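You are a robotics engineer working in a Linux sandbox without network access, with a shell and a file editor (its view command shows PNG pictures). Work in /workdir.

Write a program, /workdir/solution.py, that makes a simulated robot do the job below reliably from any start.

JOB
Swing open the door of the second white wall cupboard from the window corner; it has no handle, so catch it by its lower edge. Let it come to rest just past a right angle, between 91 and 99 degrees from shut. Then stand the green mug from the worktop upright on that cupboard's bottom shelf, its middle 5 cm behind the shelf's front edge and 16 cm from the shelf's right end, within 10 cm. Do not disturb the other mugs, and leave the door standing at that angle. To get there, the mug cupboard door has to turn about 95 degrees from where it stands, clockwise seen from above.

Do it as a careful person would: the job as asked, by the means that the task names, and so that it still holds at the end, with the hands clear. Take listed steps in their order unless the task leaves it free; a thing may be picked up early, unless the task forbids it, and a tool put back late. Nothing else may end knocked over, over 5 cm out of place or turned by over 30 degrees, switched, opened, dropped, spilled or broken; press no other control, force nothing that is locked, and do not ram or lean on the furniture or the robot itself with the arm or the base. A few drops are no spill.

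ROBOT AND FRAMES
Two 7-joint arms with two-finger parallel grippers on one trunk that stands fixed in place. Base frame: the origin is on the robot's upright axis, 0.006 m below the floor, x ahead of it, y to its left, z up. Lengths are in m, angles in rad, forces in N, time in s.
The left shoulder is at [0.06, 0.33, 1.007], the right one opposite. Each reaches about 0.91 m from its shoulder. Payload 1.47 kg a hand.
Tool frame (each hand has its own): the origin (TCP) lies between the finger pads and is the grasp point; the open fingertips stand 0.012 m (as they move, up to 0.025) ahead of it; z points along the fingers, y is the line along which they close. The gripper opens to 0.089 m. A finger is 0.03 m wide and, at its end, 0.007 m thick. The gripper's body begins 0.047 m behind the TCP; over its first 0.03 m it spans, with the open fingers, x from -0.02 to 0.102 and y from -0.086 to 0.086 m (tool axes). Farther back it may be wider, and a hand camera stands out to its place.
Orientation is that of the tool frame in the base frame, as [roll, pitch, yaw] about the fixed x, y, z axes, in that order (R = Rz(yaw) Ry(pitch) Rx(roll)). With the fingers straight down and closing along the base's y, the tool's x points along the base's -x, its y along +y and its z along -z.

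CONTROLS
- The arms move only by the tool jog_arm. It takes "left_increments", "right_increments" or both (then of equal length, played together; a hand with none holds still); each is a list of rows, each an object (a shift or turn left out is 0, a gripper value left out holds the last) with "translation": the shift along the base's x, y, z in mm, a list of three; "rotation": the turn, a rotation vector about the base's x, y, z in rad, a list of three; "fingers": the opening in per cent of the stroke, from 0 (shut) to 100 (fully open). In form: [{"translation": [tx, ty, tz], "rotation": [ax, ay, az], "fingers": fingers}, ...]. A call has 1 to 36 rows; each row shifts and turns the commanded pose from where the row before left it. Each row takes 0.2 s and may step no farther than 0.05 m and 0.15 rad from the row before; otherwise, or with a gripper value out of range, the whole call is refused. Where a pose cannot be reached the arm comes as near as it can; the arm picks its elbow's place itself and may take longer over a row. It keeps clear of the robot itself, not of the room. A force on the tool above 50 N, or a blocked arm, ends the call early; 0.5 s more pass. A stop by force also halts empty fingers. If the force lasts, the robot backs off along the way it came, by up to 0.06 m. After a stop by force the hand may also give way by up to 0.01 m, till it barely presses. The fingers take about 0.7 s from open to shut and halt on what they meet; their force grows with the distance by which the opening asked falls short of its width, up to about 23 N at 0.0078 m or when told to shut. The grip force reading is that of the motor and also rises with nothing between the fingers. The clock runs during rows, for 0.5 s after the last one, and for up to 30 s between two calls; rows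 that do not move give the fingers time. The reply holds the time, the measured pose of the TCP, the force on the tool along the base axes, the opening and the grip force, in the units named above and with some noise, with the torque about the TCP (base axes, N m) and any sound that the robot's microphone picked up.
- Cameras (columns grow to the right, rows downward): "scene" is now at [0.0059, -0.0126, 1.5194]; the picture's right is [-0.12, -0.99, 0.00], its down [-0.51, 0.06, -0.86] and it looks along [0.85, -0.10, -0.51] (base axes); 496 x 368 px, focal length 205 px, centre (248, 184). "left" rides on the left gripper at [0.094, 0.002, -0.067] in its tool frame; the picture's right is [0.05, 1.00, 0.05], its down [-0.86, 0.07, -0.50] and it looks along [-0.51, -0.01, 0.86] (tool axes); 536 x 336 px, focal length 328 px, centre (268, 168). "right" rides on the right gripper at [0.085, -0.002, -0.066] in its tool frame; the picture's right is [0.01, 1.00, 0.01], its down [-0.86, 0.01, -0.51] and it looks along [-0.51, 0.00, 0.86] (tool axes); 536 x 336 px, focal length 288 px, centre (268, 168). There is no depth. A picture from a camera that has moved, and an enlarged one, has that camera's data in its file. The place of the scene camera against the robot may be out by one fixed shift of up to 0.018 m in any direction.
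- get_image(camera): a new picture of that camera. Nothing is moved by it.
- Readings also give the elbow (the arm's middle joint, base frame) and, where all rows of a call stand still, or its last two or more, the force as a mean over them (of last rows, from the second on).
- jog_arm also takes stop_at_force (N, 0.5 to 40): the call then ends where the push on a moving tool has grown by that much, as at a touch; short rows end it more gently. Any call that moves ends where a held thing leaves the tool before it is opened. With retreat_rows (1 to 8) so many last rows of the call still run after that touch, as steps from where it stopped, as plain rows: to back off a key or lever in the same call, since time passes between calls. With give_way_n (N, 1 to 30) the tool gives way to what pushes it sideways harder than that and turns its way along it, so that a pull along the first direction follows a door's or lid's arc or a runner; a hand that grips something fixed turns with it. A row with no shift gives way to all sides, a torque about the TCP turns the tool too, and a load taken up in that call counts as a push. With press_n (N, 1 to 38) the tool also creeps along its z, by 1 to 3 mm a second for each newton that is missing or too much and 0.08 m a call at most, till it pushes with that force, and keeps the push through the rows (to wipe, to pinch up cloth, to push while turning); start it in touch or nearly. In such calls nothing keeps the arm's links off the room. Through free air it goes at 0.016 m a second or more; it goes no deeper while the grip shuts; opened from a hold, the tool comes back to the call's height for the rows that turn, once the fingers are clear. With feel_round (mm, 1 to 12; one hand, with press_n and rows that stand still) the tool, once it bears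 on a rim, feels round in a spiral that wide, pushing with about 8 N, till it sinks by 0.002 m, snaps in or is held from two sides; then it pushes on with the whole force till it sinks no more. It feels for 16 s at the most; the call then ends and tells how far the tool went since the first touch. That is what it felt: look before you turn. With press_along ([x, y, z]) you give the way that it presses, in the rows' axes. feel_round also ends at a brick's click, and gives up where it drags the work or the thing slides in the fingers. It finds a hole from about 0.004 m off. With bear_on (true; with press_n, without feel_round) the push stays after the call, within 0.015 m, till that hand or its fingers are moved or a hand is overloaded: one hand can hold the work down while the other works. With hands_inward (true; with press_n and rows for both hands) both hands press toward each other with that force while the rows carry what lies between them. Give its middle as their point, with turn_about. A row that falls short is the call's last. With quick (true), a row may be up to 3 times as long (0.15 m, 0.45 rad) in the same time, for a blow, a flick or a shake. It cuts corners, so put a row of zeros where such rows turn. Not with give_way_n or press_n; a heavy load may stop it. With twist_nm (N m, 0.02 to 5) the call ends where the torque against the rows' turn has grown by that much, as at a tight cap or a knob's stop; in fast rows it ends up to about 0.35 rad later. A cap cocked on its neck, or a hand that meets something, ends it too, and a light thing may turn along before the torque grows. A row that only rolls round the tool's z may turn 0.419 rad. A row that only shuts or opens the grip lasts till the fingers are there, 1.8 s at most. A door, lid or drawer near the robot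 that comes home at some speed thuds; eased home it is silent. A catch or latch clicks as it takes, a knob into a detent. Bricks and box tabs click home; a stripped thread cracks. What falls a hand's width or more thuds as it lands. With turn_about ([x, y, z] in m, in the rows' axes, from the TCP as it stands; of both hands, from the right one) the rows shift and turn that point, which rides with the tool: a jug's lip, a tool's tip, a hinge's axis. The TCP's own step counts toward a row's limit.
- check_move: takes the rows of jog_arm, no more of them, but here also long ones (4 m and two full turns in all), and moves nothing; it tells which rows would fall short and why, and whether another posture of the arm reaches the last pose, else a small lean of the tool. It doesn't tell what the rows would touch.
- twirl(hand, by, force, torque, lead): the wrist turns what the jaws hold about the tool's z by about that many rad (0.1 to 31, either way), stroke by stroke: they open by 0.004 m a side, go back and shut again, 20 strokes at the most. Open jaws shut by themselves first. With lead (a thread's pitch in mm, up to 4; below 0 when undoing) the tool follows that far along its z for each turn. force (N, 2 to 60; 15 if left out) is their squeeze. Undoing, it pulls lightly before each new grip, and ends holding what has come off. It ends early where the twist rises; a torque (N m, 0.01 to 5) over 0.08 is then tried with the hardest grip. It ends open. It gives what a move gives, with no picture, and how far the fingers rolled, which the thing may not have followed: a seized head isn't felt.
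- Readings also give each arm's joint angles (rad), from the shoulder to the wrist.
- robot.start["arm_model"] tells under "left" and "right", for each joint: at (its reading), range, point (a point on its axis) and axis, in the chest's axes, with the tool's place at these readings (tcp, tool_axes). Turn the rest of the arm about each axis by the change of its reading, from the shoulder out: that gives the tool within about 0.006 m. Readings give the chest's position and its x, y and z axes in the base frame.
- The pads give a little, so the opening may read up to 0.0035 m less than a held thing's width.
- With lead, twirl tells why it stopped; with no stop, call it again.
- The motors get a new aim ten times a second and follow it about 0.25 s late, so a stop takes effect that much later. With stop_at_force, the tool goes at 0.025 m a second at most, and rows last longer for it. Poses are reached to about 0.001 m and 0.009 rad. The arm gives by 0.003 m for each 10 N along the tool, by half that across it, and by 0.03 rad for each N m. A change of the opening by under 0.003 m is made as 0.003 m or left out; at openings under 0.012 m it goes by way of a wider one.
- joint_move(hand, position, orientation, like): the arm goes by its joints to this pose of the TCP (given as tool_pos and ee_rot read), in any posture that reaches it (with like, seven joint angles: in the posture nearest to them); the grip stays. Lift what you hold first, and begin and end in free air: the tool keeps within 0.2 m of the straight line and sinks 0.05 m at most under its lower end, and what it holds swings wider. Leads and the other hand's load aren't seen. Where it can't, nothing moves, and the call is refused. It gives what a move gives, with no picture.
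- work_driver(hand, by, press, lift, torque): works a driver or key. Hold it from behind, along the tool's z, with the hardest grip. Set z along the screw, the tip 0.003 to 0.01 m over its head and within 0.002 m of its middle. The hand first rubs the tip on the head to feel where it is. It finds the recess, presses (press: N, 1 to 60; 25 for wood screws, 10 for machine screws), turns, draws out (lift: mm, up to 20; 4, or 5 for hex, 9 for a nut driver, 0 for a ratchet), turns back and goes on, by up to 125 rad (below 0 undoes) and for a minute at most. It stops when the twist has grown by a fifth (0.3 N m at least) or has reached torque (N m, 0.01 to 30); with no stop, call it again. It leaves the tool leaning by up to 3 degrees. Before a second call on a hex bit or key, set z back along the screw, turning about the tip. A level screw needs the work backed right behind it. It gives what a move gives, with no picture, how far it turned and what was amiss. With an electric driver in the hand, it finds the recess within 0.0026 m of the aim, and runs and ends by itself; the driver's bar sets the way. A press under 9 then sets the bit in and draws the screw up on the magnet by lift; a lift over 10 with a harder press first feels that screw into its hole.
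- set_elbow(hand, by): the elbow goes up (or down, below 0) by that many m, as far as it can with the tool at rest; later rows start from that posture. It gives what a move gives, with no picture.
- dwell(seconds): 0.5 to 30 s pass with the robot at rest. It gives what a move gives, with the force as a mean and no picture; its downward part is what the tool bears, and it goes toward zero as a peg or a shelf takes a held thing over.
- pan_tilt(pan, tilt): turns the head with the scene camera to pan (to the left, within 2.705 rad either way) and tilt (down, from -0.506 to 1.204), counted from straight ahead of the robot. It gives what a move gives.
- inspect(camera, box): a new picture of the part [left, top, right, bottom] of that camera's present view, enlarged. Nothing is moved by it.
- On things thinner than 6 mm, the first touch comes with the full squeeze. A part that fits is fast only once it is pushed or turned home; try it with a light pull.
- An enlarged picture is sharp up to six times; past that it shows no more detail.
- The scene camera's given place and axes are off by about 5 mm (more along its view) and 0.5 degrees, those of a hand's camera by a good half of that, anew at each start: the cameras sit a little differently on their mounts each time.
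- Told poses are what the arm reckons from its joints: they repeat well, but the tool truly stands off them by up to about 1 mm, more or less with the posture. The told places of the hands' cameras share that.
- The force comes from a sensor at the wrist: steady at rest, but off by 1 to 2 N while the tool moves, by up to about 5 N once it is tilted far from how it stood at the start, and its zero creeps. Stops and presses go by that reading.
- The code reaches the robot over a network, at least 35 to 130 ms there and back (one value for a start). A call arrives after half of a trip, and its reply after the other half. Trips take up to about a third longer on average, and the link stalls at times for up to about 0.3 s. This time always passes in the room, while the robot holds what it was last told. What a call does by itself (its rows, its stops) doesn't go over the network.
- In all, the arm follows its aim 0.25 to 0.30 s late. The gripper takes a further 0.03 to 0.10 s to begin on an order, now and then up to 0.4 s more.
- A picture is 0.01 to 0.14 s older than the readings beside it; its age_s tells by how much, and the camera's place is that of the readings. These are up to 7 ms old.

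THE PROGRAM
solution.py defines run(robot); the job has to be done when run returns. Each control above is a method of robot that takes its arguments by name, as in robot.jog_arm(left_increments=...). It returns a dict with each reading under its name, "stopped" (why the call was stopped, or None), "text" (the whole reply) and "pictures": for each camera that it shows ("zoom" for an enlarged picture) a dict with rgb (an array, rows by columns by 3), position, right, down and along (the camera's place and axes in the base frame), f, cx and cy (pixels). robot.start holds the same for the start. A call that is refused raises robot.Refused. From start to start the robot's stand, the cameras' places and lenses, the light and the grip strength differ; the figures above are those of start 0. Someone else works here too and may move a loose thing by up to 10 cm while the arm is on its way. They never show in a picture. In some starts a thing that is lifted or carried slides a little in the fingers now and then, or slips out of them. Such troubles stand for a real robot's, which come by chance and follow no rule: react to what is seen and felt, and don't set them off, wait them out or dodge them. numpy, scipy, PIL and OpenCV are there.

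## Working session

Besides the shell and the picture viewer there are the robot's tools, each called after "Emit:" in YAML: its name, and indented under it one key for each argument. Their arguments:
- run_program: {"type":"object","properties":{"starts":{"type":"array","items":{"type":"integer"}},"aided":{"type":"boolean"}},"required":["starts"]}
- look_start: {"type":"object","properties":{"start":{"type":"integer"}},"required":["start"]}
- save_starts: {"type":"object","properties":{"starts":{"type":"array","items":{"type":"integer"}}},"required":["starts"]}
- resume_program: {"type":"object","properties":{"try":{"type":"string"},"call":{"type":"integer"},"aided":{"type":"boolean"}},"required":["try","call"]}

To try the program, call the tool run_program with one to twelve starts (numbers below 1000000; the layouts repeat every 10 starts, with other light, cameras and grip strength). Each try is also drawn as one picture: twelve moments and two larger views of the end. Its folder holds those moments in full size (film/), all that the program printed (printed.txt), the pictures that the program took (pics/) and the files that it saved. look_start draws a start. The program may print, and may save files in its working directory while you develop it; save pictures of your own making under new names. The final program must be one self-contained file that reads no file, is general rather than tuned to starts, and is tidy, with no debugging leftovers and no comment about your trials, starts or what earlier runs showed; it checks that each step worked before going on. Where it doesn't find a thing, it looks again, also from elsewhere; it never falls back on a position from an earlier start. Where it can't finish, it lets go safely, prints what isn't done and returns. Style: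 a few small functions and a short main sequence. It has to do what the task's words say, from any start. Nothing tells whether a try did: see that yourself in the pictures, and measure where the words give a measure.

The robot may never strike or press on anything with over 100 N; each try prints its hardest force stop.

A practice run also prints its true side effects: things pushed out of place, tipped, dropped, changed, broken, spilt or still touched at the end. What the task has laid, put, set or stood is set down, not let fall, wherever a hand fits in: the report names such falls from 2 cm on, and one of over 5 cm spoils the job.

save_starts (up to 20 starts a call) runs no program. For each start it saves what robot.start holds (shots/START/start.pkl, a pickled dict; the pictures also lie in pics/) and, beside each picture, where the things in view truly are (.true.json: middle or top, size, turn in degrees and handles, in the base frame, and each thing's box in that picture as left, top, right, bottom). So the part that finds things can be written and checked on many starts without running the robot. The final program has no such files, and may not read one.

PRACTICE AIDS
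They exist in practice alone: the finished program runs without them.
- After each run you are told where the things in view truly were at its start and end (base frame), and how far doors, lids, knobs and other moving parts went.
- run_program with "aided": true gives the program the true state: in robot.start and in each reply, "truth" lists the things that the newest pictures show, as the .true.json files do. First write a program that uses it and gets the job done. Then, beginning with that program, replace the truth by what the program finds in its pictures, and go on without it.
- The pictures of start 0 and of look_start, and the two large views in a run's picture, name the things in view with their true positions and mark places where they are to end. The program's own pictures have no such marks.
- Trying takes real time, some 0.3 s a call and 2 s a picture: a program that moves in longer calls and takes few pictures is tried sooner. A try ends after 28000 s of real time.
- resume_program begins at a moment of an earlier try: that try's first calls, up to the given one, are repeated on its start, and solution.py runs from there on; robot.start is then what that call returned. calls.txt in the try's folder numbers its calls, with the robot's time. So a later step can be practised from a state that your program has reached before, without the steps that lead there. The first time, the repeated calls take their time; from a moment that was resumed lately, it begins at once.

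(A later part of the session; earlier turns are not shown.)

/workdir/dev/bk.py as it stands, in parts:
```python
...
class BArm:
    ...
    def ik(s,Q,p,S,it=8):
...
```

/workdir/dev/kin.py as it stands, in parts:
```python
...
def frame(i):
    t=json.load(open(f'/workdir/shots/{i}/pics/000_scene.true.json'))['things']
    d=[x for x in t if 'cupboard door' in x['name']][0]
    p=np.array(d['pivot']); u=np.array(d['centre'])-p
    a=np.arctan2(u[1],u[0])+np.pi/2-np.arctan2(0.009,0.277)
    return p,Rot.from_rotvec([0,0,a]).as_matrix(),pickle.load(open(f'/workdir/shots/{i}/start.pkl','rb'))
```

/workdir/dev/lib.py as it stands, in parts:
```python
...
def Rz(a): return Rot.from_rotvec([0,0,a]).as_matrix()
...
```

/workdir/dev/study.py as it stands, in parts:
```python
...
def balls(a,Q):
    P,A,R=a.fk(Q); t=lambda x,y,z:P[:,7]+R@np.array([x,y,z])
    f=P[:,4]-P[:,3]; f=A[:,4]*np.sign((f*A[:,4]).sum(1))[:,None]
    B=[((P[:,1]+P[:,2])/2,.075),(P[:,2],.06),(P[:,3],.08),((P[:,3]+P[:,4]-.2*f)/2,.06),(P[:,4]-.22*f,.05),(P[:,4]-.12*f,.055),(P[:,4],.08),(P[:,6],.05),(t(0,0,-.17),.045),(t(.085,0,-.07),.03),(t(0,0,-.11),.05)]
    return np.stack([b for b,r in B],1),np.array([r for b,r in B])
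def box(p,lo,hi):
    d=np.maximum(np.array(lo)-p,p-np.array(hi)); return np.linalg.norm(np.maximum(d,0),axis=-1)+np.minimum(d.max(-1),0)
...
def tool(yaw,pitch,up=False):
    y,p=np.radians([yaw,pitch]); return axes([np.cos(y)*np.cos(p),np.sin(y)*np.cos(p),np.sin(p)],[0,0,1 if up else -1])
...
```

```bash
cd /workdir && cat > dev/study3.py <<'E'
from study import *
import study
def clear2(a,Q,O,F):
    C,r=balls(a,Q); c=(C-O)@F
    d=[box(c,[-.275,-3,-2],[1,1,-.425]),box(c,[-3,-.135,-2],[1,1,-.425]),box(c,[-.1,-.38,-.5],[1,1,-.19]),box(c,[.11,-3,-.5],[1,1,0]),
       box(c,[0,-3,-.01],[1,-.535,1]),box(c,[0.02,-3,.29],[1,1,1]),box(c,[0.02,-3,0],[1,1,.018]),box(c@Rz(-1.66),[-.005,-.556,-.01],[.02,0,1])]
    d.append(np.linalg.norm(C[...,:2],axis=-1)-0.08)
    s=box(C,a.pt[0]-[0,0,.5],a.pt[0])-0.07; s[:,:4]=1; d.append(s)
    return (np.min(d,0)-r).min(1)
def track(a,O,F,poses,N=100,seed=0):
    rng=np.random.default_rng(seed); Q=rng.uniform(a.lo*.85,a.hi*.85,(N,7))
    Q,e=a.ik(Q,O+F@poses[0][0],F@poses[0][1],25); Q=Q[(e<1e-3)]
    if not len(Q): return -2,-1,-1,0,0
    cl=np.ones(len(Q)); jm=np.ones(len(Q)); Qs=[]
    for (p,R) in poses:
        Q,e=a.ik(Q,O+F@p,F@R,5); Qs.append(Q)
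        cl=np.minimum(cl,clear2(a,Q,O,F)); m=np.minimum(Q-a.lo,a.hi-Q); m[:,3]=np.minimum(m[:,3],Q[:,3]-0.3)
        jm=np.minimum(jm,np.where(e<2e-3,m.min(1),-1))
    sc=np.minimum(cl/0.1+0.1,jm); k=sc.argmax()
    return sc[k],cl[k],jm[k],Qs[0][k],Qs[-1][k]
if __name__=='__main__':
  for L in (0,3,1,4,5,8):
    O,F,st=frame(L); a=BArm(st,'right'); print('layout',L)
    print(' place (rows tilt 5,15,25,35,45; cols yaw -15..60)')
    for tilt in (5,15,25,35,45):
        print('  ',np.array([track(a,O,F,[(np.array([.075,-.385,z])-b*np.array([np.cos(np.radians(y)),np.sin(np.radians(y)),0]),tool(y,-tilt,True)) for b,z in((0,.075),(0,.105),(.08,.105),(.16,.105))])[0] for y in range(-15,61,15)]),
         ' grasp yaw -80..80',*[np.array([track(a,O,F,[(np.array([mx,-.557,-.368])-b*tool(y,-tilt,True)[:,2],tool(y,-tilt,True)) for b in(0,.04,.08)],60)[0] for y in (-80,-50,-25,0,25,50,80)]) for mx in (-.12,-.21)])
E
time python3 dev/study3.py
```

```text
layout 0
 place (rows tilt 5,15,25,35,45; cols yaw -15..60)
   [-2.   -1.    0.39  0.38  0.14 -0.25]  grasp yaw -80..80 [0.13 0.27 0.27 0.27 0.13 0.17 0.27] [ 0.27  0.27  0.35  0.38  0.03 -0.1   0.27]
   [-2. -2. -1. -1. -1. -1.]  grasp yaw -80..80 [0.12 0.45 0.45 0.45 0.22 0.24 0.45] [0.45 0.46 0.51 0.48 0.12 0.12 0.32]
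   [-2 -2 -2 -2 -2 -2]  grasp yaw -80..80 [0.1  0.63 0.63 0.63 0.42 0.45 0.63] [0.63 0.63 0.67 0.55 0.22 0.3  0.6 ]
   [-2 -2 -2 -2 -2 -2]  grasp yaw -80..80 [0.13 0.8  0.8  0.73 0.55 0.57 0.71] [0.8  0.78 0.78 0.55 0.38 0.28 0.57]
   [-2 -2 -2 -2 -2 -2]  grasp yaw -80..80 [0.11 0.9  0.95 0.73 0.6  0.72 0.78] [0.86 0.95 0.82 0.68 0.68 0.6  0.54]
layout 3
 place (rows tilt 5,15,25,35,45; cols yaw -15..60)
   [-2.    0.16  0.44  0.38  0.14 -0.25]  grasp yaw -80..80 [0.13 0.27 0.27 0.27 0.11 0.14 0.27] [ 0.27  0.27  0.35  0.34 -0.35  0.06  0.27]
   [-2.   -2.    0.12  0.47  0.15 -1.  ]  grasp yaw -80..80 [0.12 0.45 0.45 0.44 0.23 0.21 0.45] [0.45 0.46 0.51 0.5  0.08 0.08 0.28]
   [-2. -2. -2. -1. -2. -2.]  grasp yaw -80..80 [0.1  0.63 0.63 0.57 0.36 0.42 0.62] [0.63 0.63 0.67 0.53 0.16 0.24 0.47]
   [-2 -2 -2 -2 -2 -2]  grasp yaw -80..80 [0.13 0.8  0.8  0.8  0.5  0.63 0.67] [0.8  0.8  0.72 0.65 0.29 0.44 0.54]
   [-2 -2 -2 -2 -2 -2]  grasp yaw -80..80 [0.11 0.9  0.89 0.78 0.8  0.72 0.73] [0.85 0.92 0.75 0.69 0.59 0.56 0.53]
layout 1
 place (rows tilt 5,15,25,35,45; cols yaw -15..60)
   [ 0.44  0.46  0.44  0.38  0.14 -0.25]  grasp yaw -80..80 [ 0.13  0.27  0.27 -1.   -0.4   0.27  0.27] [ 0.27  0.27  0.28 -2.   -2.    0.06  0.27]
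   [ 0.58  0.6   0.58  0.52  0.15 -0.24]  grasp yaw -80..80 [ 0.12  0.45  0.21 -0.49 -0.1   0.3   0.45] [ 0.45  0.34  0.16 -2.   -0.81  0.13  0.45]
   [ 0.58  0.58  0.58  0.52  0.17 -0.25]  grasp yaw -80..80 [ 0.1   0.53  0.36 -0.04  0.13  0.34  0.63] [ 0.63  0.41  0.19 -0.36 -0.92  0.1   0.45]
   [-1.    0.46  0.55  0.54  0.14 -1.  ]  grasp yaw -80..80 [0.13 0.5  0.58 0.2  0.29 0.56 0.71] [0.64 0.29 0.28 0.05 0.08 0.18 0.43]
   [-2. -2. -1. -1. -2. -2.]  grasp yaw -80..80 [0.11 0.59 0.65 0.53 0.47 0.58 0.69] [0.61 0.41 0.45 0.29 0.23 0.3  0.44]
layout 4
 place (rows tilt 5,15,25,35,45; cols yaw -15..60)
   [ 0.44  0.46  0.44  0.38  0.14 -0.25]  grasp yaw -80..80 [ 0.13  0.27  0.27 -0.28 -0.34  0.27  0.27] [ 0.27  0.27  0.3  -0.95 -2.    0.05  0.27]
   [ 0.58  0.6   0.58  0.52  0.15 -0.24]  grasp yaw -80..80 [ 0.12  0.45  0.25 -0.29  0.15  0.31  0.45] [ 0.45  0.43  0.24 -0.88 -1.    0.29  0.45]
   [ 0.29  0.58  0.58  0.52  0.17 -0.25]  grasp yaw -80..80 [0.1  0.62 0.46 0.09 0.19 0.3  0.63] [ 0.63  0.45  0.29 -0.36 -0.74  0.32  0.47]
   [-2.   -1.    0.17  0.16 -1.   -2.  ]  grasp yaw -80..80 [0.13 0.63 0.57 0.32 0.34 0.64 0.75] [0.73 0.42 0.39 0.17 0.12 0.33 0.46]
   [-2 -2 -2 -2 -2 -2]  grasp yaw -80..80 [0.11 0.65 0.57 0.59 0.53 0.66 0.75] [0.71 0.49 0.52 0.34 0.2  0.39 0.46]
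layout 5
 place (rows tilt 5,15,25,35,45; cols yaw -15..60)
   [ 0.44  0.46  0.44  0.38  0.14 -0.25]  grasp yaw -80..80 [ 0.13  0.27  0.1  -1.   -2.    0.06  0.27] [ 0.27  0.27  0.24 -2.   -2.    0.    0.27]
   [ 0.58  0.6   0.58  0.52  0.15 -0.24]  grasp yaw -80..80 [ 0.12  0.37  0.19 -1.   -1.03  0.17  0.45] [ 0.45  0.3   0.14 -0.52 -2.    0.    0.25]
   [ 0.58  0.58  0.58  0.52  0.17 -0.25]  grasp yaw -80..80 [ 0.1   0.47  0.23 -0.57 -0.81  0.32  0.45] [ 0.53  0.35  0.23 -0.37 -2.    0.    0.29]
   [ 0.55  0.55  0.55  0.54  0.14 -0.3 ]  grasp yaw -80..80 [0.13 0.39 0.32 0.11 0.08 0.32 0.43] [ 0.45  0.29  0.26 -0.13 -0.41  0.    0.28]
   [-1.    0.38  0.52  0.46  0.13 -1.  ]  grasp yaw -80..80 [0.11 0.47 0.47 0.3  0.13 0.33 0.43] [0.44 0.28 0.3  0.16 0.02 0.11 0.26]
layout 8
 place (rows tilt 5,15,25,35,45; cols yaw -15..60)
   [ 0.44  0.46  0.44  0.38  0.14 -0.25]  grasp yaw -80..80 [ 0.13  0.27  0.27 -0.11 -2.    0.    0.27] [ 0.27  0.27  0.35  0.06 -2.   -0.53  0.13]
   [ 0.58  0.6   0.58  0.53  0.15 -0.24]  grasp yaw -80..80 [ 0.12  0.45  0.35  0.11 -0.48  0.32  0.41] [ 0.45  0.46  0.44  0.14 -2.   -0.62  0.15]
   [-1.    0.58  0.58  0.52  0.17 -0.25]  grasp yaw -80..80 [ 0.1   0.63  0.38  0.2  -0.32  0.39  0.41] [ 0.63  0.54  0.33  0.21 -0.82  0.    0.4 ]
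   [-2.   -1.    0.4   0.52  0.14 -1.  ]  grasp yaw -80..80 [0.13 0.67 0.42 0.36 0.13 0.44 0.57] [0.76 0.56 0.37 0.27 0.09 0.11 0.48]
   [-2 -2 -2 -2 -2 -2]  grasp yaw -80..80 [0.11 0.67 0.49 0.56 0.4  0.56 0.53] [0.74 0.54 0.41 0.42 0.25 0.24 0.48]
real	0m9.193s
user	0m9.273s
sys	0m0.052s
```

```bash
cd /workdir; ls; ls dev runs shots; cat dev/lib.py dev/bk.py dev/pl.py dev/e3.py
```

```text
dev
pics
runs
shots
solution.py
start0
dev:
bk.py
e1.py
e2.py
e3.py
e4.py
e5.py
e6.py
kin.py
lib.py
mont.py
pl.py
study.py
study2.py
study3.py

runs:
002_start1
003_start0
004_start0
005_start1
006_start1
007_start1
008_start1
009_start1
010_start1
011_start1

shots:
0
1
10
11
12
13
14
15
16
17
18
19
2
3
4
5
6
7
8
9
import numpy as np, pickle
from scipy.spatial.transform import Rotation as Rot
def unit(v): v=np.asarray(v,float); return v/np.linalg.norm(v)
def Rz(a): return Rot.from_rotvec([0,0,a]).as_matrix()
def axes(z,x):
    z=unit(z); x=unit(np.asarray(x,float)-np.dot(x,z)*z); return np.column_stack([x,np.cross(z,x),z])
class Bot:
    def __init__(s,robot):
        s.r=robot; s.last=robot.start; s.n=0; s.pics={}
    def call(s,name,**k):
        o=getattr(s.r,name)(**k)
        if 'right_tool_pos' in o: s.last=o
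        return o
    def pose(s,h):
        return np.array(s.last[h+'_tool_pos']),Rot.from_euler('xyz',s.last[h+'_ee_rot']).as_matrix()
    def rows(s,h,way,step=0.04,turn=0.12,fingers=None):
        p,R=s.pose(h); rows=[]
        for q,S in way:
            S=R if S is None else S
            d=np.asarray(q)-p; w=Rot.from_matrix(S@R.T).as_rotvec()
            n=int(max(1,np.ceil(np.linalg.norm(d)/step),np.ceil(np.linalg.norm(w)/turn)))
            for i in range(n):
                r={'translation':(d/n*1000).tolist(),'rotation':(w/n).tolist()}
                if fingers is not None: r['fingers']=fingers
                rows.append(r)
            p,R=np.asarray(q),S
        return rows
    def move(s,h,way,step=0.04,turn=0.12,fingers=None,**k):
        rows=s.rows(h,way,step,turn,fingers)
        for i in range(0,len(rows),36):
            o=s.call('jog_arm',**{h+'_increments':rows[i:i+36]},**k)
            if o['stopped']: print('stopped',o['stopped']); break
        p,R=s.pose(h)
        print(h,'err mm',np.round((p-way[-1][0])*1000,1),'q',o[h+'_joint angles'],'F',o[h+'_wrist_force'],'w',o[h+'_width'])
        return o
    def jm(s,h,p,R,like=None):
        k={} if like is None else {'like':[float(x) for x in like]}
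        o=s.call('joint_move',hand=h,position=[float(x) for x in p],orientation=Rot.from_matrix(R).as_euler('xyz').tolist(),**k)
        print(h,'jm',o['stopped'],o[h+'_joint angles'],o[h+'_elbow'])
        return o
    def snap(s,name,cam,box=None):
        from PIL import Image
        o=s.r.get_image(camera=cam) if box is None else s.r.inspect(camera=cam,box=box)
        pic=o['pictures'][cam if box is None else 'zoom']
        Image.fromarray(np.asarray(pic['rgb']).astype('uint8')).save(name+'.png')
        pickle.dump((pic,o.get('truth')),open(name+'.pkl','wb'))
        return pic
def true_frame(o):
    t=o['truth']
    t=t['things'] if isinstance(t,dict) else t
    d=[x for x in t if 'cupboard door' in x['name']][0]
    p=np.array(d['pivot']); u=np.array(d['centre'])-p
    a=np.arctan2(u[1],u[0])+np.pi/2-np.arctan2(0.009,0.277)
    return p,Rz(a)
import numpy as np
from scipy.spatial.transform import Rotation as Rot
class BArm:
    def __init__(s,start,h):
        m=start['arm_model'][h]
        s.at=np.array(m['at']); s.pt=np.vstack([m['point'],m['tcp']])+start['chest position']
        s.ax=np.array(m['axis']); s.ax/=np.linalg.norm(s.ax,axis=1)[:,None]
        s.R=Rot.from_matrix(np.array(m['tool_axes']).T).as_matrix(); s.lo,s.hi=np.array(m['range']).T
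    def fk(s,Q):
        Q=np.atleast_2d(Q); T=np.tile(np.eye(3),(len(Q),1,1)); P=[np.tile(s.pt[0],(len(Q),1))]; A=[]
        for i in range(7):
            A.append(T@s.ax[i]); T=T@Rot.from_rotvec(np.outer(Q[:,i]-s.at[i],s.ax[i])).as_matrix()
            P.append(P[-1]+T@(s.pt[i+1]-s.pt[i]))
        return np.stack(P,1),np.stack(A,1),T@s.R
    def ik(s,Q,p,S,it=8):
        Q=np.array(np.atleast_2d(Q),float)
        for k in range(it+1):
            P,A,R=s.fk(Q)
            e=np.hstack([p-P[:,7],0.3*Rot.from_matrix(S@R.transpose(0,2,1),).as_rotvec()])
            if k==it: break
            J=np.concatenate([np.cross(A,P[:,7:]-P[:,:7]),0.3*A],2)
            d=(J@np.linalg.solve(J.transpose(0,2,1)@J+2e-4*np.eye(6),e[...,None]))[...,0]
            Q=np.clip(Q+d/np.maximum(1,np.abs(d).max(1,keepdims=True)/0.5),s.lo,s.hi)
        return Q,np.linalg.norm(e,axis=1)
def balls(a,Q):
    P,A,R=a.fk(Q); t=lambda x,y,z:P[:,7]+R@np.array([x,y,z])
    f=P[:,4]-P[:,3]; f=A[:,4]*np.sign((f*A[:,4]).sum(1))[:,None]
    B=[((P[:,1]+P[:,2])/2,.075),(P[:,2],.06),(P[:,3],.08),((P[:,3]+P[:,4]-.2*f)/2,.06),(P[:,4]-.22*f,.05),(P[:,4]-.12*f,.055),(P[:,4],.08),(P[:,6],.05),(t(0,0,-.17),.045),(t(.085,0,-.07),.03),(t(0,0,-.11),.05)]
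    return np.stack([b for b,r in B],1),np.array([r for b,r in B])
def box(p,lo,hi):
    d=np.maximum(np.array(lo)-p,p-np.array(hi)); return np.linalg.norm(np.maximum(d,0),axis=-1)+np.minimum(d.max(-1),0)
def clear(a,Q,O,F,th,mug=True,hand=True):
    C,r=balls(a,Q); c=(C-O)@F
    d=[box(c,[-.275,-3,-2],[1,1,-.425]),box(c,[-3,-.135,-2],[1,1,-.425]),box(c,[-.08,-.42,-.5],[1,1,-.19]),box(c,[.13,-3,-.5],[1,1,0])]
    if mug: d.append(box(c,[-.24,-.70,-.5],[.04,-.42,-.33]))
    e=[box(c,[0,-3,-.01],[1,1,1]),box(c@Rz(-th),[-.005,-.556,-.01],[.02,0,1])]
    for x in e: x[:,-1]+=0.05
    d+=e
    # robot: mast, own base
    d.append(np.linalg.norm(C[...,:2],axis=-1)-0.10)
    s=box(C,a.pt[0]-[0,0,.5],a.pt[0])-0.07; s[:,:4]=1; d.append(s)
    return (np.min(d,0)-r).min(1)
def tool(yaw,pitch,up=False):
    y,p=np.radians([yaw,pitch]); return axes([np.cos(y)*np.cos(p),np.sin(y)*np.cos(p),np.sin(p)],[0,0,1 if up else -1])

def travel(b,h,a,goal,O,F,th,mug=True):
    q=np.array(b.last[h+'_joint angles']); rng=np.random.default_rng(0)
    via=np.clip((q+goal)/2+rng.normal(size=(400,7))*np.linspace(0,1,400)[:,None],a.lo+.1,a.hi-.1)
    t=np.linspace(0,1,12)[None,:,None]
    path=np.concatenate([q+(via[:,None]-q)*t,(via[:,None]+(goal-via[:,None])*t)[:,1:]],1)
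    Qs=path.reshape(-1,7); P,A,R=a.fk(Qs); tc=(P[:,7]-O)@F
    cl=np.minimum(clear(a,Qs,O,F,th,mug),np.min([box(tc,[0,-3,-.01],[1,1,1]),box(tc@Rz(-th),[-.005,-.556,-.01],[.02,0,1]),tc[:,2]+0.33],0)-0.03).reshape(400,-1)[:,1:-1].min(1)
    L=np.linalg.norm(np.diff(P[:,7].reshape(400,-1,3),axis=1),axis=2).sum(1)
    k=(np.minimum(cl,0.05)*40-L-0.2*np.linalg.norm(np.diff(path,axis=1),axis=2).sum(1)).argmax(); print('travel',k,cl[k],L[k])
    for u,v in ((q,via[k]),(via[k],goal)):
        n=int(np.ceil(np.abs(v-u).max()/0.9))
        for i in range(1,n+1):
            w=u+(v-u)*i/n; P,A,R=a.fk(w); print('want',w); b.jm(h,P[0,7],R[0],w)
def travel(b,h,a,poses,ths,O,F,mug=True):
    q=np.array(b.last[h+'_joint angles']); rng=np.random.default_rng(0)
    def cost(Q,e,th,free):
        m=np.minimum(Q-a.lo,a.hi-Q); m[:,3]=np.minimum(m[:,3],Q[:,3]-0.3)
        cl=clear(a,Q,O,F,th,mug)
        if free:
            tc=(a.fk(Q)[0][:,7]-O)@F
            cl=np.minimum(cl,np.min([box(tc,[0,-3,-.01],[1,1,1]),box(tc@Rz(-th),[-.005,-.556,-.01],[.02,0,1]),tc[:,2]+0.33],0)-0.03)
        return (np.maximum(0,0.45-m)**2).sum(1)*10+(np.maximum(0,0.06-cl)*20)**2+(e>3e-3)*100
    def task(Q):
        c=0;Qs=[]
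        for (p,R),th in zip(poses,ths):
            Q,e=a.ik(Q,p,R,4); c=c+cost(Q,e,th,False); Qs.append(Q)
        return c,np.array(Qs)
    G,e=a.ik(rng.uniform(a.lo*.85,a.hi*.85,(200,7)),*poses[0],30); G=G[e<1e-3]
    G=G[np.argsort(task(G)[0]+0.3*np.linalg.norm(G-q,axis=1))[:20]]; G=np.repeat(G,15,0)
    via=rng.normal(size=G.shape)*rng.uniform(0,0.7,(len(G),1))
    Q=np.tile(q,(len(G),1)); c=0; Ps=[];Rs=[]
    for t in np.linspace(0,1,25)[1:]:
        P,A,R=a.fk(np.clip(q+(G-q)*t+via*np.sin(np.pi*t),a.lo,a.hi)); Ps.append(P[:,7]);Rs.append(R)
        Q1,e=a.ik(Q,P[:,7],R,3); c=c+0.5*cost(Q1,e,ths[0],True)+0.2*np.linalg.norm(Q1-Q,axis=1); Q=Q1
    c2,Qs=task(Q); k=(c+c2).argmin(); print('plan',c[k],c2[k],G[k],Q[k]); print(Qs[:,k])
    b.move(h,[(p[k],R[k]) for p,R in zip(Ps,Rs)],step=0.045,turn=0.14)
np.set_printoptions(precision=3,suppress=True,linewidth=170)
def tool(yaw,pitch,up=False):
    y,p=np.radians([yaw,pitch]); return axes([np.cos(y)*np.cos(p),np.sin(y)*np.cos(p),np.sin(p)],[0,0,1 if up else -1])
def door(o):
    return [x['now'] for x in o['truth'] if 'cupboard door' in x['name']]
def run(robot):
    b=Bot(robot)
    O,F=true_frame(robot.start)
    W=lambda *p:O+F@np.array(p)
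    a=BArm(robot.start,'right')
    b.call('pan_tilt',pan=-0.9,tilt=0.25)
    R=F@tool(60,30); tip=R@[-.015,0,.025]
    b.call('jog_arm',right_increments=[{'fingers':0}])
    poses=[(W(-0.05,-0.45,-0.05)-tip,R),(W(0.05,-0.45,-0.03)-tip,R)]; ths=[0,0]
    for th in range(0,96,8):
        t0=np.radians(th); S=F@tool(60+min(60,th*1.0),30); poses.append((O+F@Rz(-t0)@[0.012,-0.45,0]-S@[-.015,0,.025],S)); ths.append(t0)
    travel(b,'right',a,poses,ths,O,F)
    b.snap('a_scene','scene')
    b.move('right',[(W(0.05,-0.45,-0.04)-tip,R),(W(0.05,-0.45,-0.02)-tip,R)])
    o=b.move('right',[(W(0.05,-0.45,0.02)-tip,R)],step=0.002,stop_at_force=4); print(o['text'])
    p,_=b.pose('right'); t=F.T@(p+tip-O); print('touch',t)
    b.snap('b_right','right')
    z=t[2]-0.002
    b.move('right',[(W(0.05,-0.45,z)-tip,R)])
    b.move('right',[(W(0.025,-0.45,z)-tip,R)])
    for x in np.arange(0.02,-0.04,-0.004):
        o=b.move('right',[(W(x,-0.45,z)-tip,R)]); print(round(x,3),F.T@o['right_wrist_force'],door(o))
    b.snap('c_right','right')
    for th in (15,30,45,60,75,85,94):
        t0=np.radians(th); R=F@tool(60+min(60,th*1.0),30); tip=R@[-.015,0,.025]
        o=b.move('right',[(O+F@Rz(-t0)@[0.012,-0.45,z]-tip,R)],step=0.015); print(th,F.T@o['right_wrist_force'],door(o))
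        o=b.call('dwell',seconds=1); print(door(o))
        b.snap(f'd{th}_scene','scene'); print(door(b.call('dwell',seconds=0.5)))
    b.snap('e_right','right')
    p,_=b.pose('right')
    b.move('right',[(p+F@[0,-0.03,0],R),(p+F@[0,-0.1,-0.1],R)])
    b.call('dwell',seconds=3)
    b.call('pan_tilt',pan=-1.2,tilt=0.1)
    b.snap('f_scene','scene')
    b.snap('f_zoom','scene',[124,130,372,314])
```

```bash
cd /workdir; cat dev/kin.py; ls dev/study*; cat dev/mont.py; ls shots/1 shots/1/*; cat shots/1/pics/*scene*.true.json | head -150
```

```text
import numpy as np, pickle, json
from scipy.spatial.transform import Rotation as Rot
def rv(a,t):
    K=np.array([[0,-a[2],a[1]],[a[2],0,-a[0]],[-a[1],a[0],0]])
    return np.eye(3)+np.sin(t)*K+(1-np.cos(t))*K@K
class Arm:
    def __init__(s,start,h):
        m=start['arm_model'][h]; c=np.array(start['chest position'])
        s.at=np.array(m['at']); s.pt=np.array(m['point'])+c; s.ax=np.array(m['axis']); s.ax/=np.linalg.norm(s.ax,axis=1)[:,None]
        s.tcp=np.array(m['tcp'])+c; s.R=np.array(m['tool_axes']).T; s.lim=np.array(m['range'])
    def fk(s,q):
        R=np.eye(3); t=np.zeros(3); P=[];A=[];T=[]
        for i in range(7):
            P.append(R@s.pt[i]+t); A.append(R@s.ax[i])
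            Q=rv(s.ax[i],q[i]-s.at[i]); t=t+R@(s.pt[i]-Q@s.pt[i]); R=R@Q; T.append((R,t))
        return R@s.tcp+t,R@s.R,np.array(P),np.array(A),T
    def ik(s,p,S,q,it=100,margin=0.03):
        q=np.array(q,float)
        for k in range(it):
            x,R,P,A,_=s.fk(q)
            e=np.r_[p-x,0.3*Rot.from_matrix(S@R.T).as_rotvec()]
            if np.linalg.norm(e)<2e-4: return q,True
            J=np.vstack([np.cross(A,x-P).T,0.3*A.T])
            dq=J.T@np.linalg.solve(J@J.T+1e-4*np.eye(6),e)
            dq*=min(1,0.3/np.abs(dq).max())
            q=np.clip(q+dq,s.lim[:,0]+margin,s.lim[:,1]-margin)
        return q,False
def frame(i):
    t=json.load(open(f'/workdir/shots/{i}/pics/000_scene.true.json'))['things']
    d=[x for x in t if 'cupboard door' in x['name']][0]
    p=np.array(d['pivot']); u=np.array(d['centre'])-p
    a=np.arctan2(u[1],u[0])+np.pi/2-np.arctan2(0.009,0.277)
    return p,Rot.from_rotvec([0,0,a]).as_matrix(),pickle.load(open(f'/workdir/shots/{i}/start.pkl','rb'))
dev/study.py
dev/study2.py
dev/study3.py
import sys
from PIL import Image
def mont(files,out,cols=3,scale=1.0):
    ims=[Image.open(f).convert('RGB') for f in files]
    ims=[i.resize((int(i.width*scale),int(i.height*scale)),Image.LANCZOS) for i in ims]
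    w=max(i.width for i in ims);h=max(i.height for i in ims)
    W=Image.new('RGB',(w*cols,h*((len(ims)+cols-1)//cols)))
    for k,i in enumerate(ims): W.paste(i,((k%cols)*w,(k//cols)*h))
    W.save(out)
if __name__=='__main__': mont(sys.argv[4:],sys.argv[1],int(sys.argv[2]),float(sys.argv[3]))
shots/1/start.pkl

shots/1:
pics
start.pkl

shots/1/pics:
000_left.json
000_left.png
000_left.true.json
000_right.json
000_right.png
000_right.true.json
000_scene.json
000_scene.png
000_scene.true.json
{"time_s": 0.0, "things": [{"name": "mug cupboard door", "centre": [0.386, -0.839, 1.784], "handles": [[0.228, -0.831, 1.325]], "moves": "turns", "axis": [0.0, 0.0, -1.0], "pivot": [0.663, -0.83, 1.329], "now": 0.0, "shut_open": [0.0, 100.0], "box": [215, 0, 385, 117]}, {"name": "mug", "centre": [0.105, -0.73, 0.95], "size": [0.117, 0.078, 0.092], "yaw": -90.0, "tilt": 0, "foot_top_z": [0.904, 0.996], "handles": [[0.106, -0.782, 0.957]], "box": [307, 210, 334, 240]}]}
```

View /workdir/runs/011_start1/film.png

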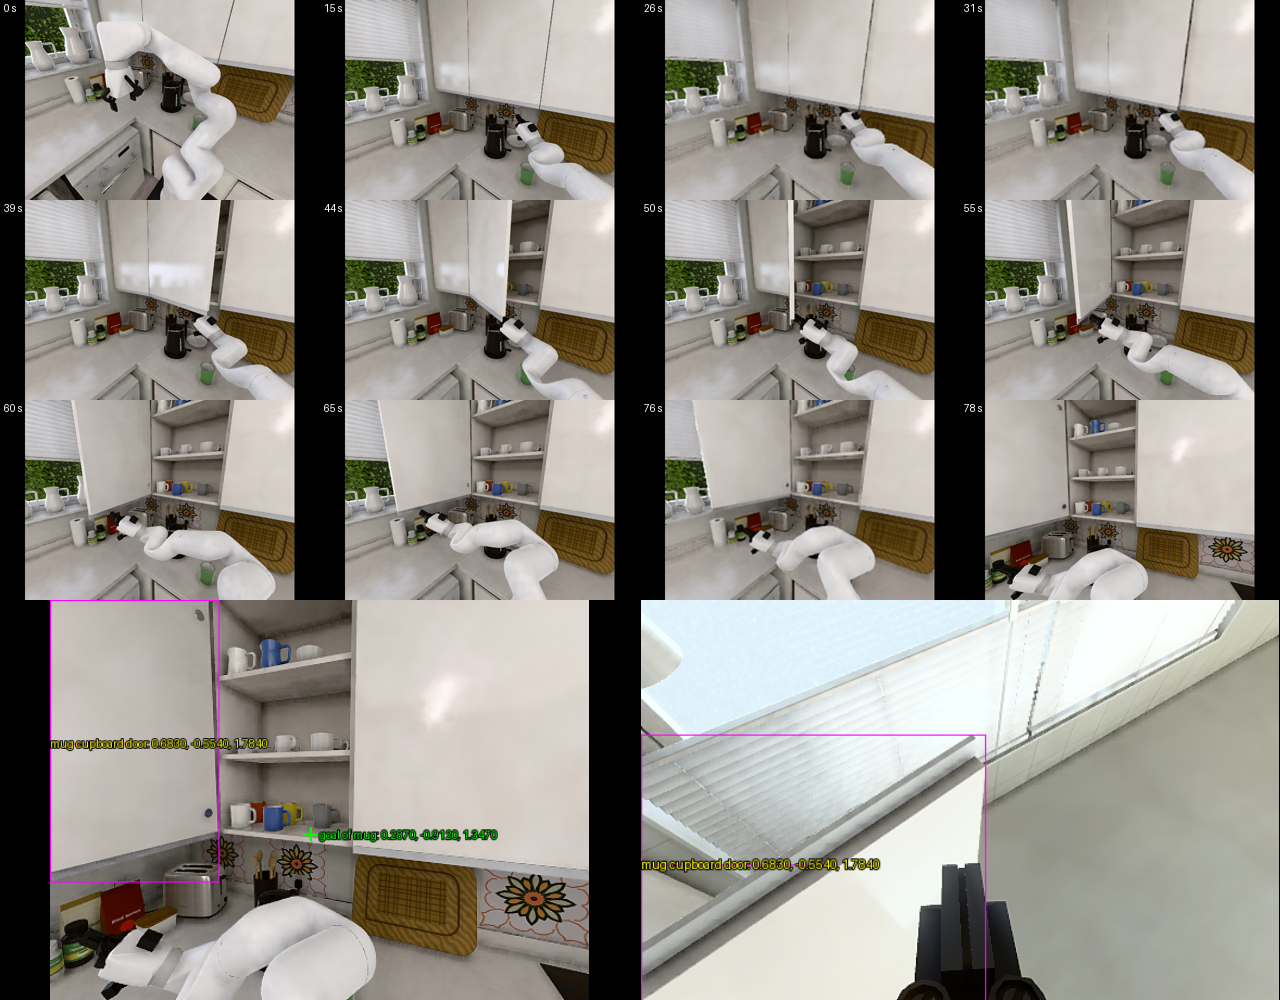

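```bash
cd /workdir; python dev/mont.py /tmp/m.png 3 1.0 $(for i in 0 1 2 3 4 5 6 7 8; do echo shots/$i/pics/000_scene.png; done); python - <<'E'
import sys; sys.path.insert(0,'dev')
from kin import *
np.set_printoptions(precision=3,suppress=True,linewidth=170)
for i in range(20):
    O,F,s=frame(i)
    t=json.load(open(f'/workdir/shots/{i}/pics/000_scene.true.json'))['things']
    m=[x for x in t if x['name']=='mug']
    print(i,O,round(np.degrees(np.arctan2(F[1,0],F[0,0])),1),s['head pan, tilt'],F.T@(np.array([0,0,1.])-O),F.T@(np.array(m[0]['centre'])-O) if m else None, m[0]['yaw']-np.degrees(np.arctan2(F[1,0],F[0,0])) if m else None,[ (x['name'],x.get('now')) for x in t])
print(s.keys())
E
```

```text
0 [ 0.999 -0.024  1.341] -40.0 [-0.115, 0.538] [-0.781 -0.623 -0.341] [-0.099 -0.557 -0.379] -0.02829151301214239 [('mug cupboard door', 0.0), ('mug', None)]
1 [ 0.663 -0.83   1.329] -90.0 [-0.93, 0.562] [-0.83  -0.663 -0.329] [-0.1   -0.558 -0.379] 1.4210854715202004e-14 [('mug cupboard door', 0.0), ('mug', None)]
2 [ 0.699 -0.806  1.343] -87.1 [-0.853, 0.534] [-0.84  -0.657 -0.343] [-0.1   -0.557 -0.379] 0.09729937528688026 [('mug cupboard door', 0.0), ('mug', None)]
3 [ 1.004 -0.128  1.339] -45.8 [-0.126, 0.452] [-0.791 -0.631 -0.339] [-0.101 -0.557 -0.379] -0.16470500995213655 [('mug cupboard door', 0.0), ('mug', None)]
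4 [ 0.717 -0.806  1.337] -86.3 [-0.777, 0.562] [-0.851 -0.663 -0.337] [-0.1   -0.558 -0.379] 0.27369710180869333 [('mug cupboard door', 0.0), ('mug', None)]
5 [ 0.705 -0.696  1.326] -85.2 [-0.737, 0.588] [-0.752 -0.645 -0.326] [-0.1   -0.558 -0.379] 0.2236458268128132 [('mug cupboard door', 0.0), ('mug', None), ('kettle lid', -0.0)]
6 [ 0.976 -0.235  1.331] -50.8 [-0.22, 0.408] [-0.799 -0.608 -0.331] [-0.1   -0.557 -0.379] -0.1888436713879571 [('mug cupboard door', 0.0), ('mug', None)]
7 [ 0.666 -0.767  1.339] -85.5 [-0.777, 0.483] [-0.817 -0.603 -0.339] [-0.1   -0.558 -0.379] 0.45240448630009666 [('mug cupboard door', 0.0), ('mug', None)]
8 [ 0.798 -0.717  1.342] -85.4 [-0.84, 0.447] [-0.778 -0.738 -0.342] [-0.101 -0.557 -0.379] 0.42929563956904815 [('mug cupboard door', 0.0), ('mug', None)]
9 [ 0.624 -0.785  1.341] -89.0 [-0.831, 0.534] [-0.796 -0.61  -0.341] [-0.101 -0.557 -0.379] -0.03241254357411094 [('mug cupboard door', 0.0), ('mug', None)]
10 [ 0.999 -0.024  1.341] -40.0 [-0.106, 0.457] [-0.781 -0.623 -0.341] [-0.099 -0.557 -0.379] -0.02829151301214239 [('mug cupboard door', 0.0), ('mug', None)]
11 [ 0.663 -0.83   1.329] -90.0 [-0.866, 0.538] [-0.83  -0.663 -0.329] [-0.1   -0.558 -0.379] 1.4210854715202004e-14 [('mug cupboard door', 0.0), ('mug', None)]
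12 [ 0.699 -0.806  1.343] -87.1 [-0.66, 0.431] [-0.84  -0.657 -0.343] [-0.1   -0.557 -0.379] 0.09729937528688026 [('mug cupboard door', 0.0), ('mug', None)]
13 [ 1.004 -0.128  1.339] -45.8 [-0.199, 0.429] [-0.791 -0.631 -0.339] [-0.101 -0.557 -0.379] -0.16470500995213655 [('mug cupboard door', 0.0), ('mug', None)]
14 [ 0.717 -0.806  1.337] -86.3 [-0.834, 0.485] [-0.851 -0.663 -0.337] [-0.1   -0.558 -0.379] 0.27369710180869333 [('mug cupboard door', 0.0), ('mug', None)]
15 [ 0.705 -0.696  1.326] -85.2 [-0.836, 0.609] [-0.752 -0.645 -0.326] [-0.1   -0.558 -0.379] 0.2236458268128132 [('mug cupboard door', 0.0), ('mug', None), ('kettle lid', -0.0)]
16 [ 0.976 -0.235  1.331] -50.8 [-0.333, 0.538] [-0.799 -0.608 -0.331] [-0.1   -0.557 -0.379] -0.1888436713879571 [('mug cupboard door', 0.0), ('mug', None)]
17 [ 0.666 -0.767  1.339] -85.5 [-0.838, 0.613] [-0.817 -0.603 -0.339] [-0.1   -0.558 -0.379] 0.45240448630009666 [('mug cupboard door', 0.0), ('mug', None)]
18 [ 0.798 -0.717  1.342] -85.4 [-0.668, 0.564] [-0.778 -0.738 -0.342] [-0.101 -0.557 -0.379] 0.42929563956904815 [('mug cupboard door', 0.0), ('mug', None)]
19 [ 0.624 -0.785  1.341] -89.0 [-0.937, 0.463] [-0.796 -0.61  -0.341] [-0.101 -0.557 -0.379] -0.03241254357411094 [('mug cupboard door', 0.0), ('mug', None)]
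dict_keys(['stopped', 'text', 'time', 'left_tool_pos', 'left_ee_rot', 'left_wrist_force', 'left_ft_torque', 'left_width', 'left_finger_force', 'left_joint angles', 'left_elbow', 'right_tool_pos', 'right_ee_rot', 'right_wrist_force', 'right_ft_torque', 'right_width', 'right_finger_force', 'right_joint angles', 'right_elbow', 'chest position', 'chest axes', 'head pan, tilt', 'pictures', 'arm_model'])
```

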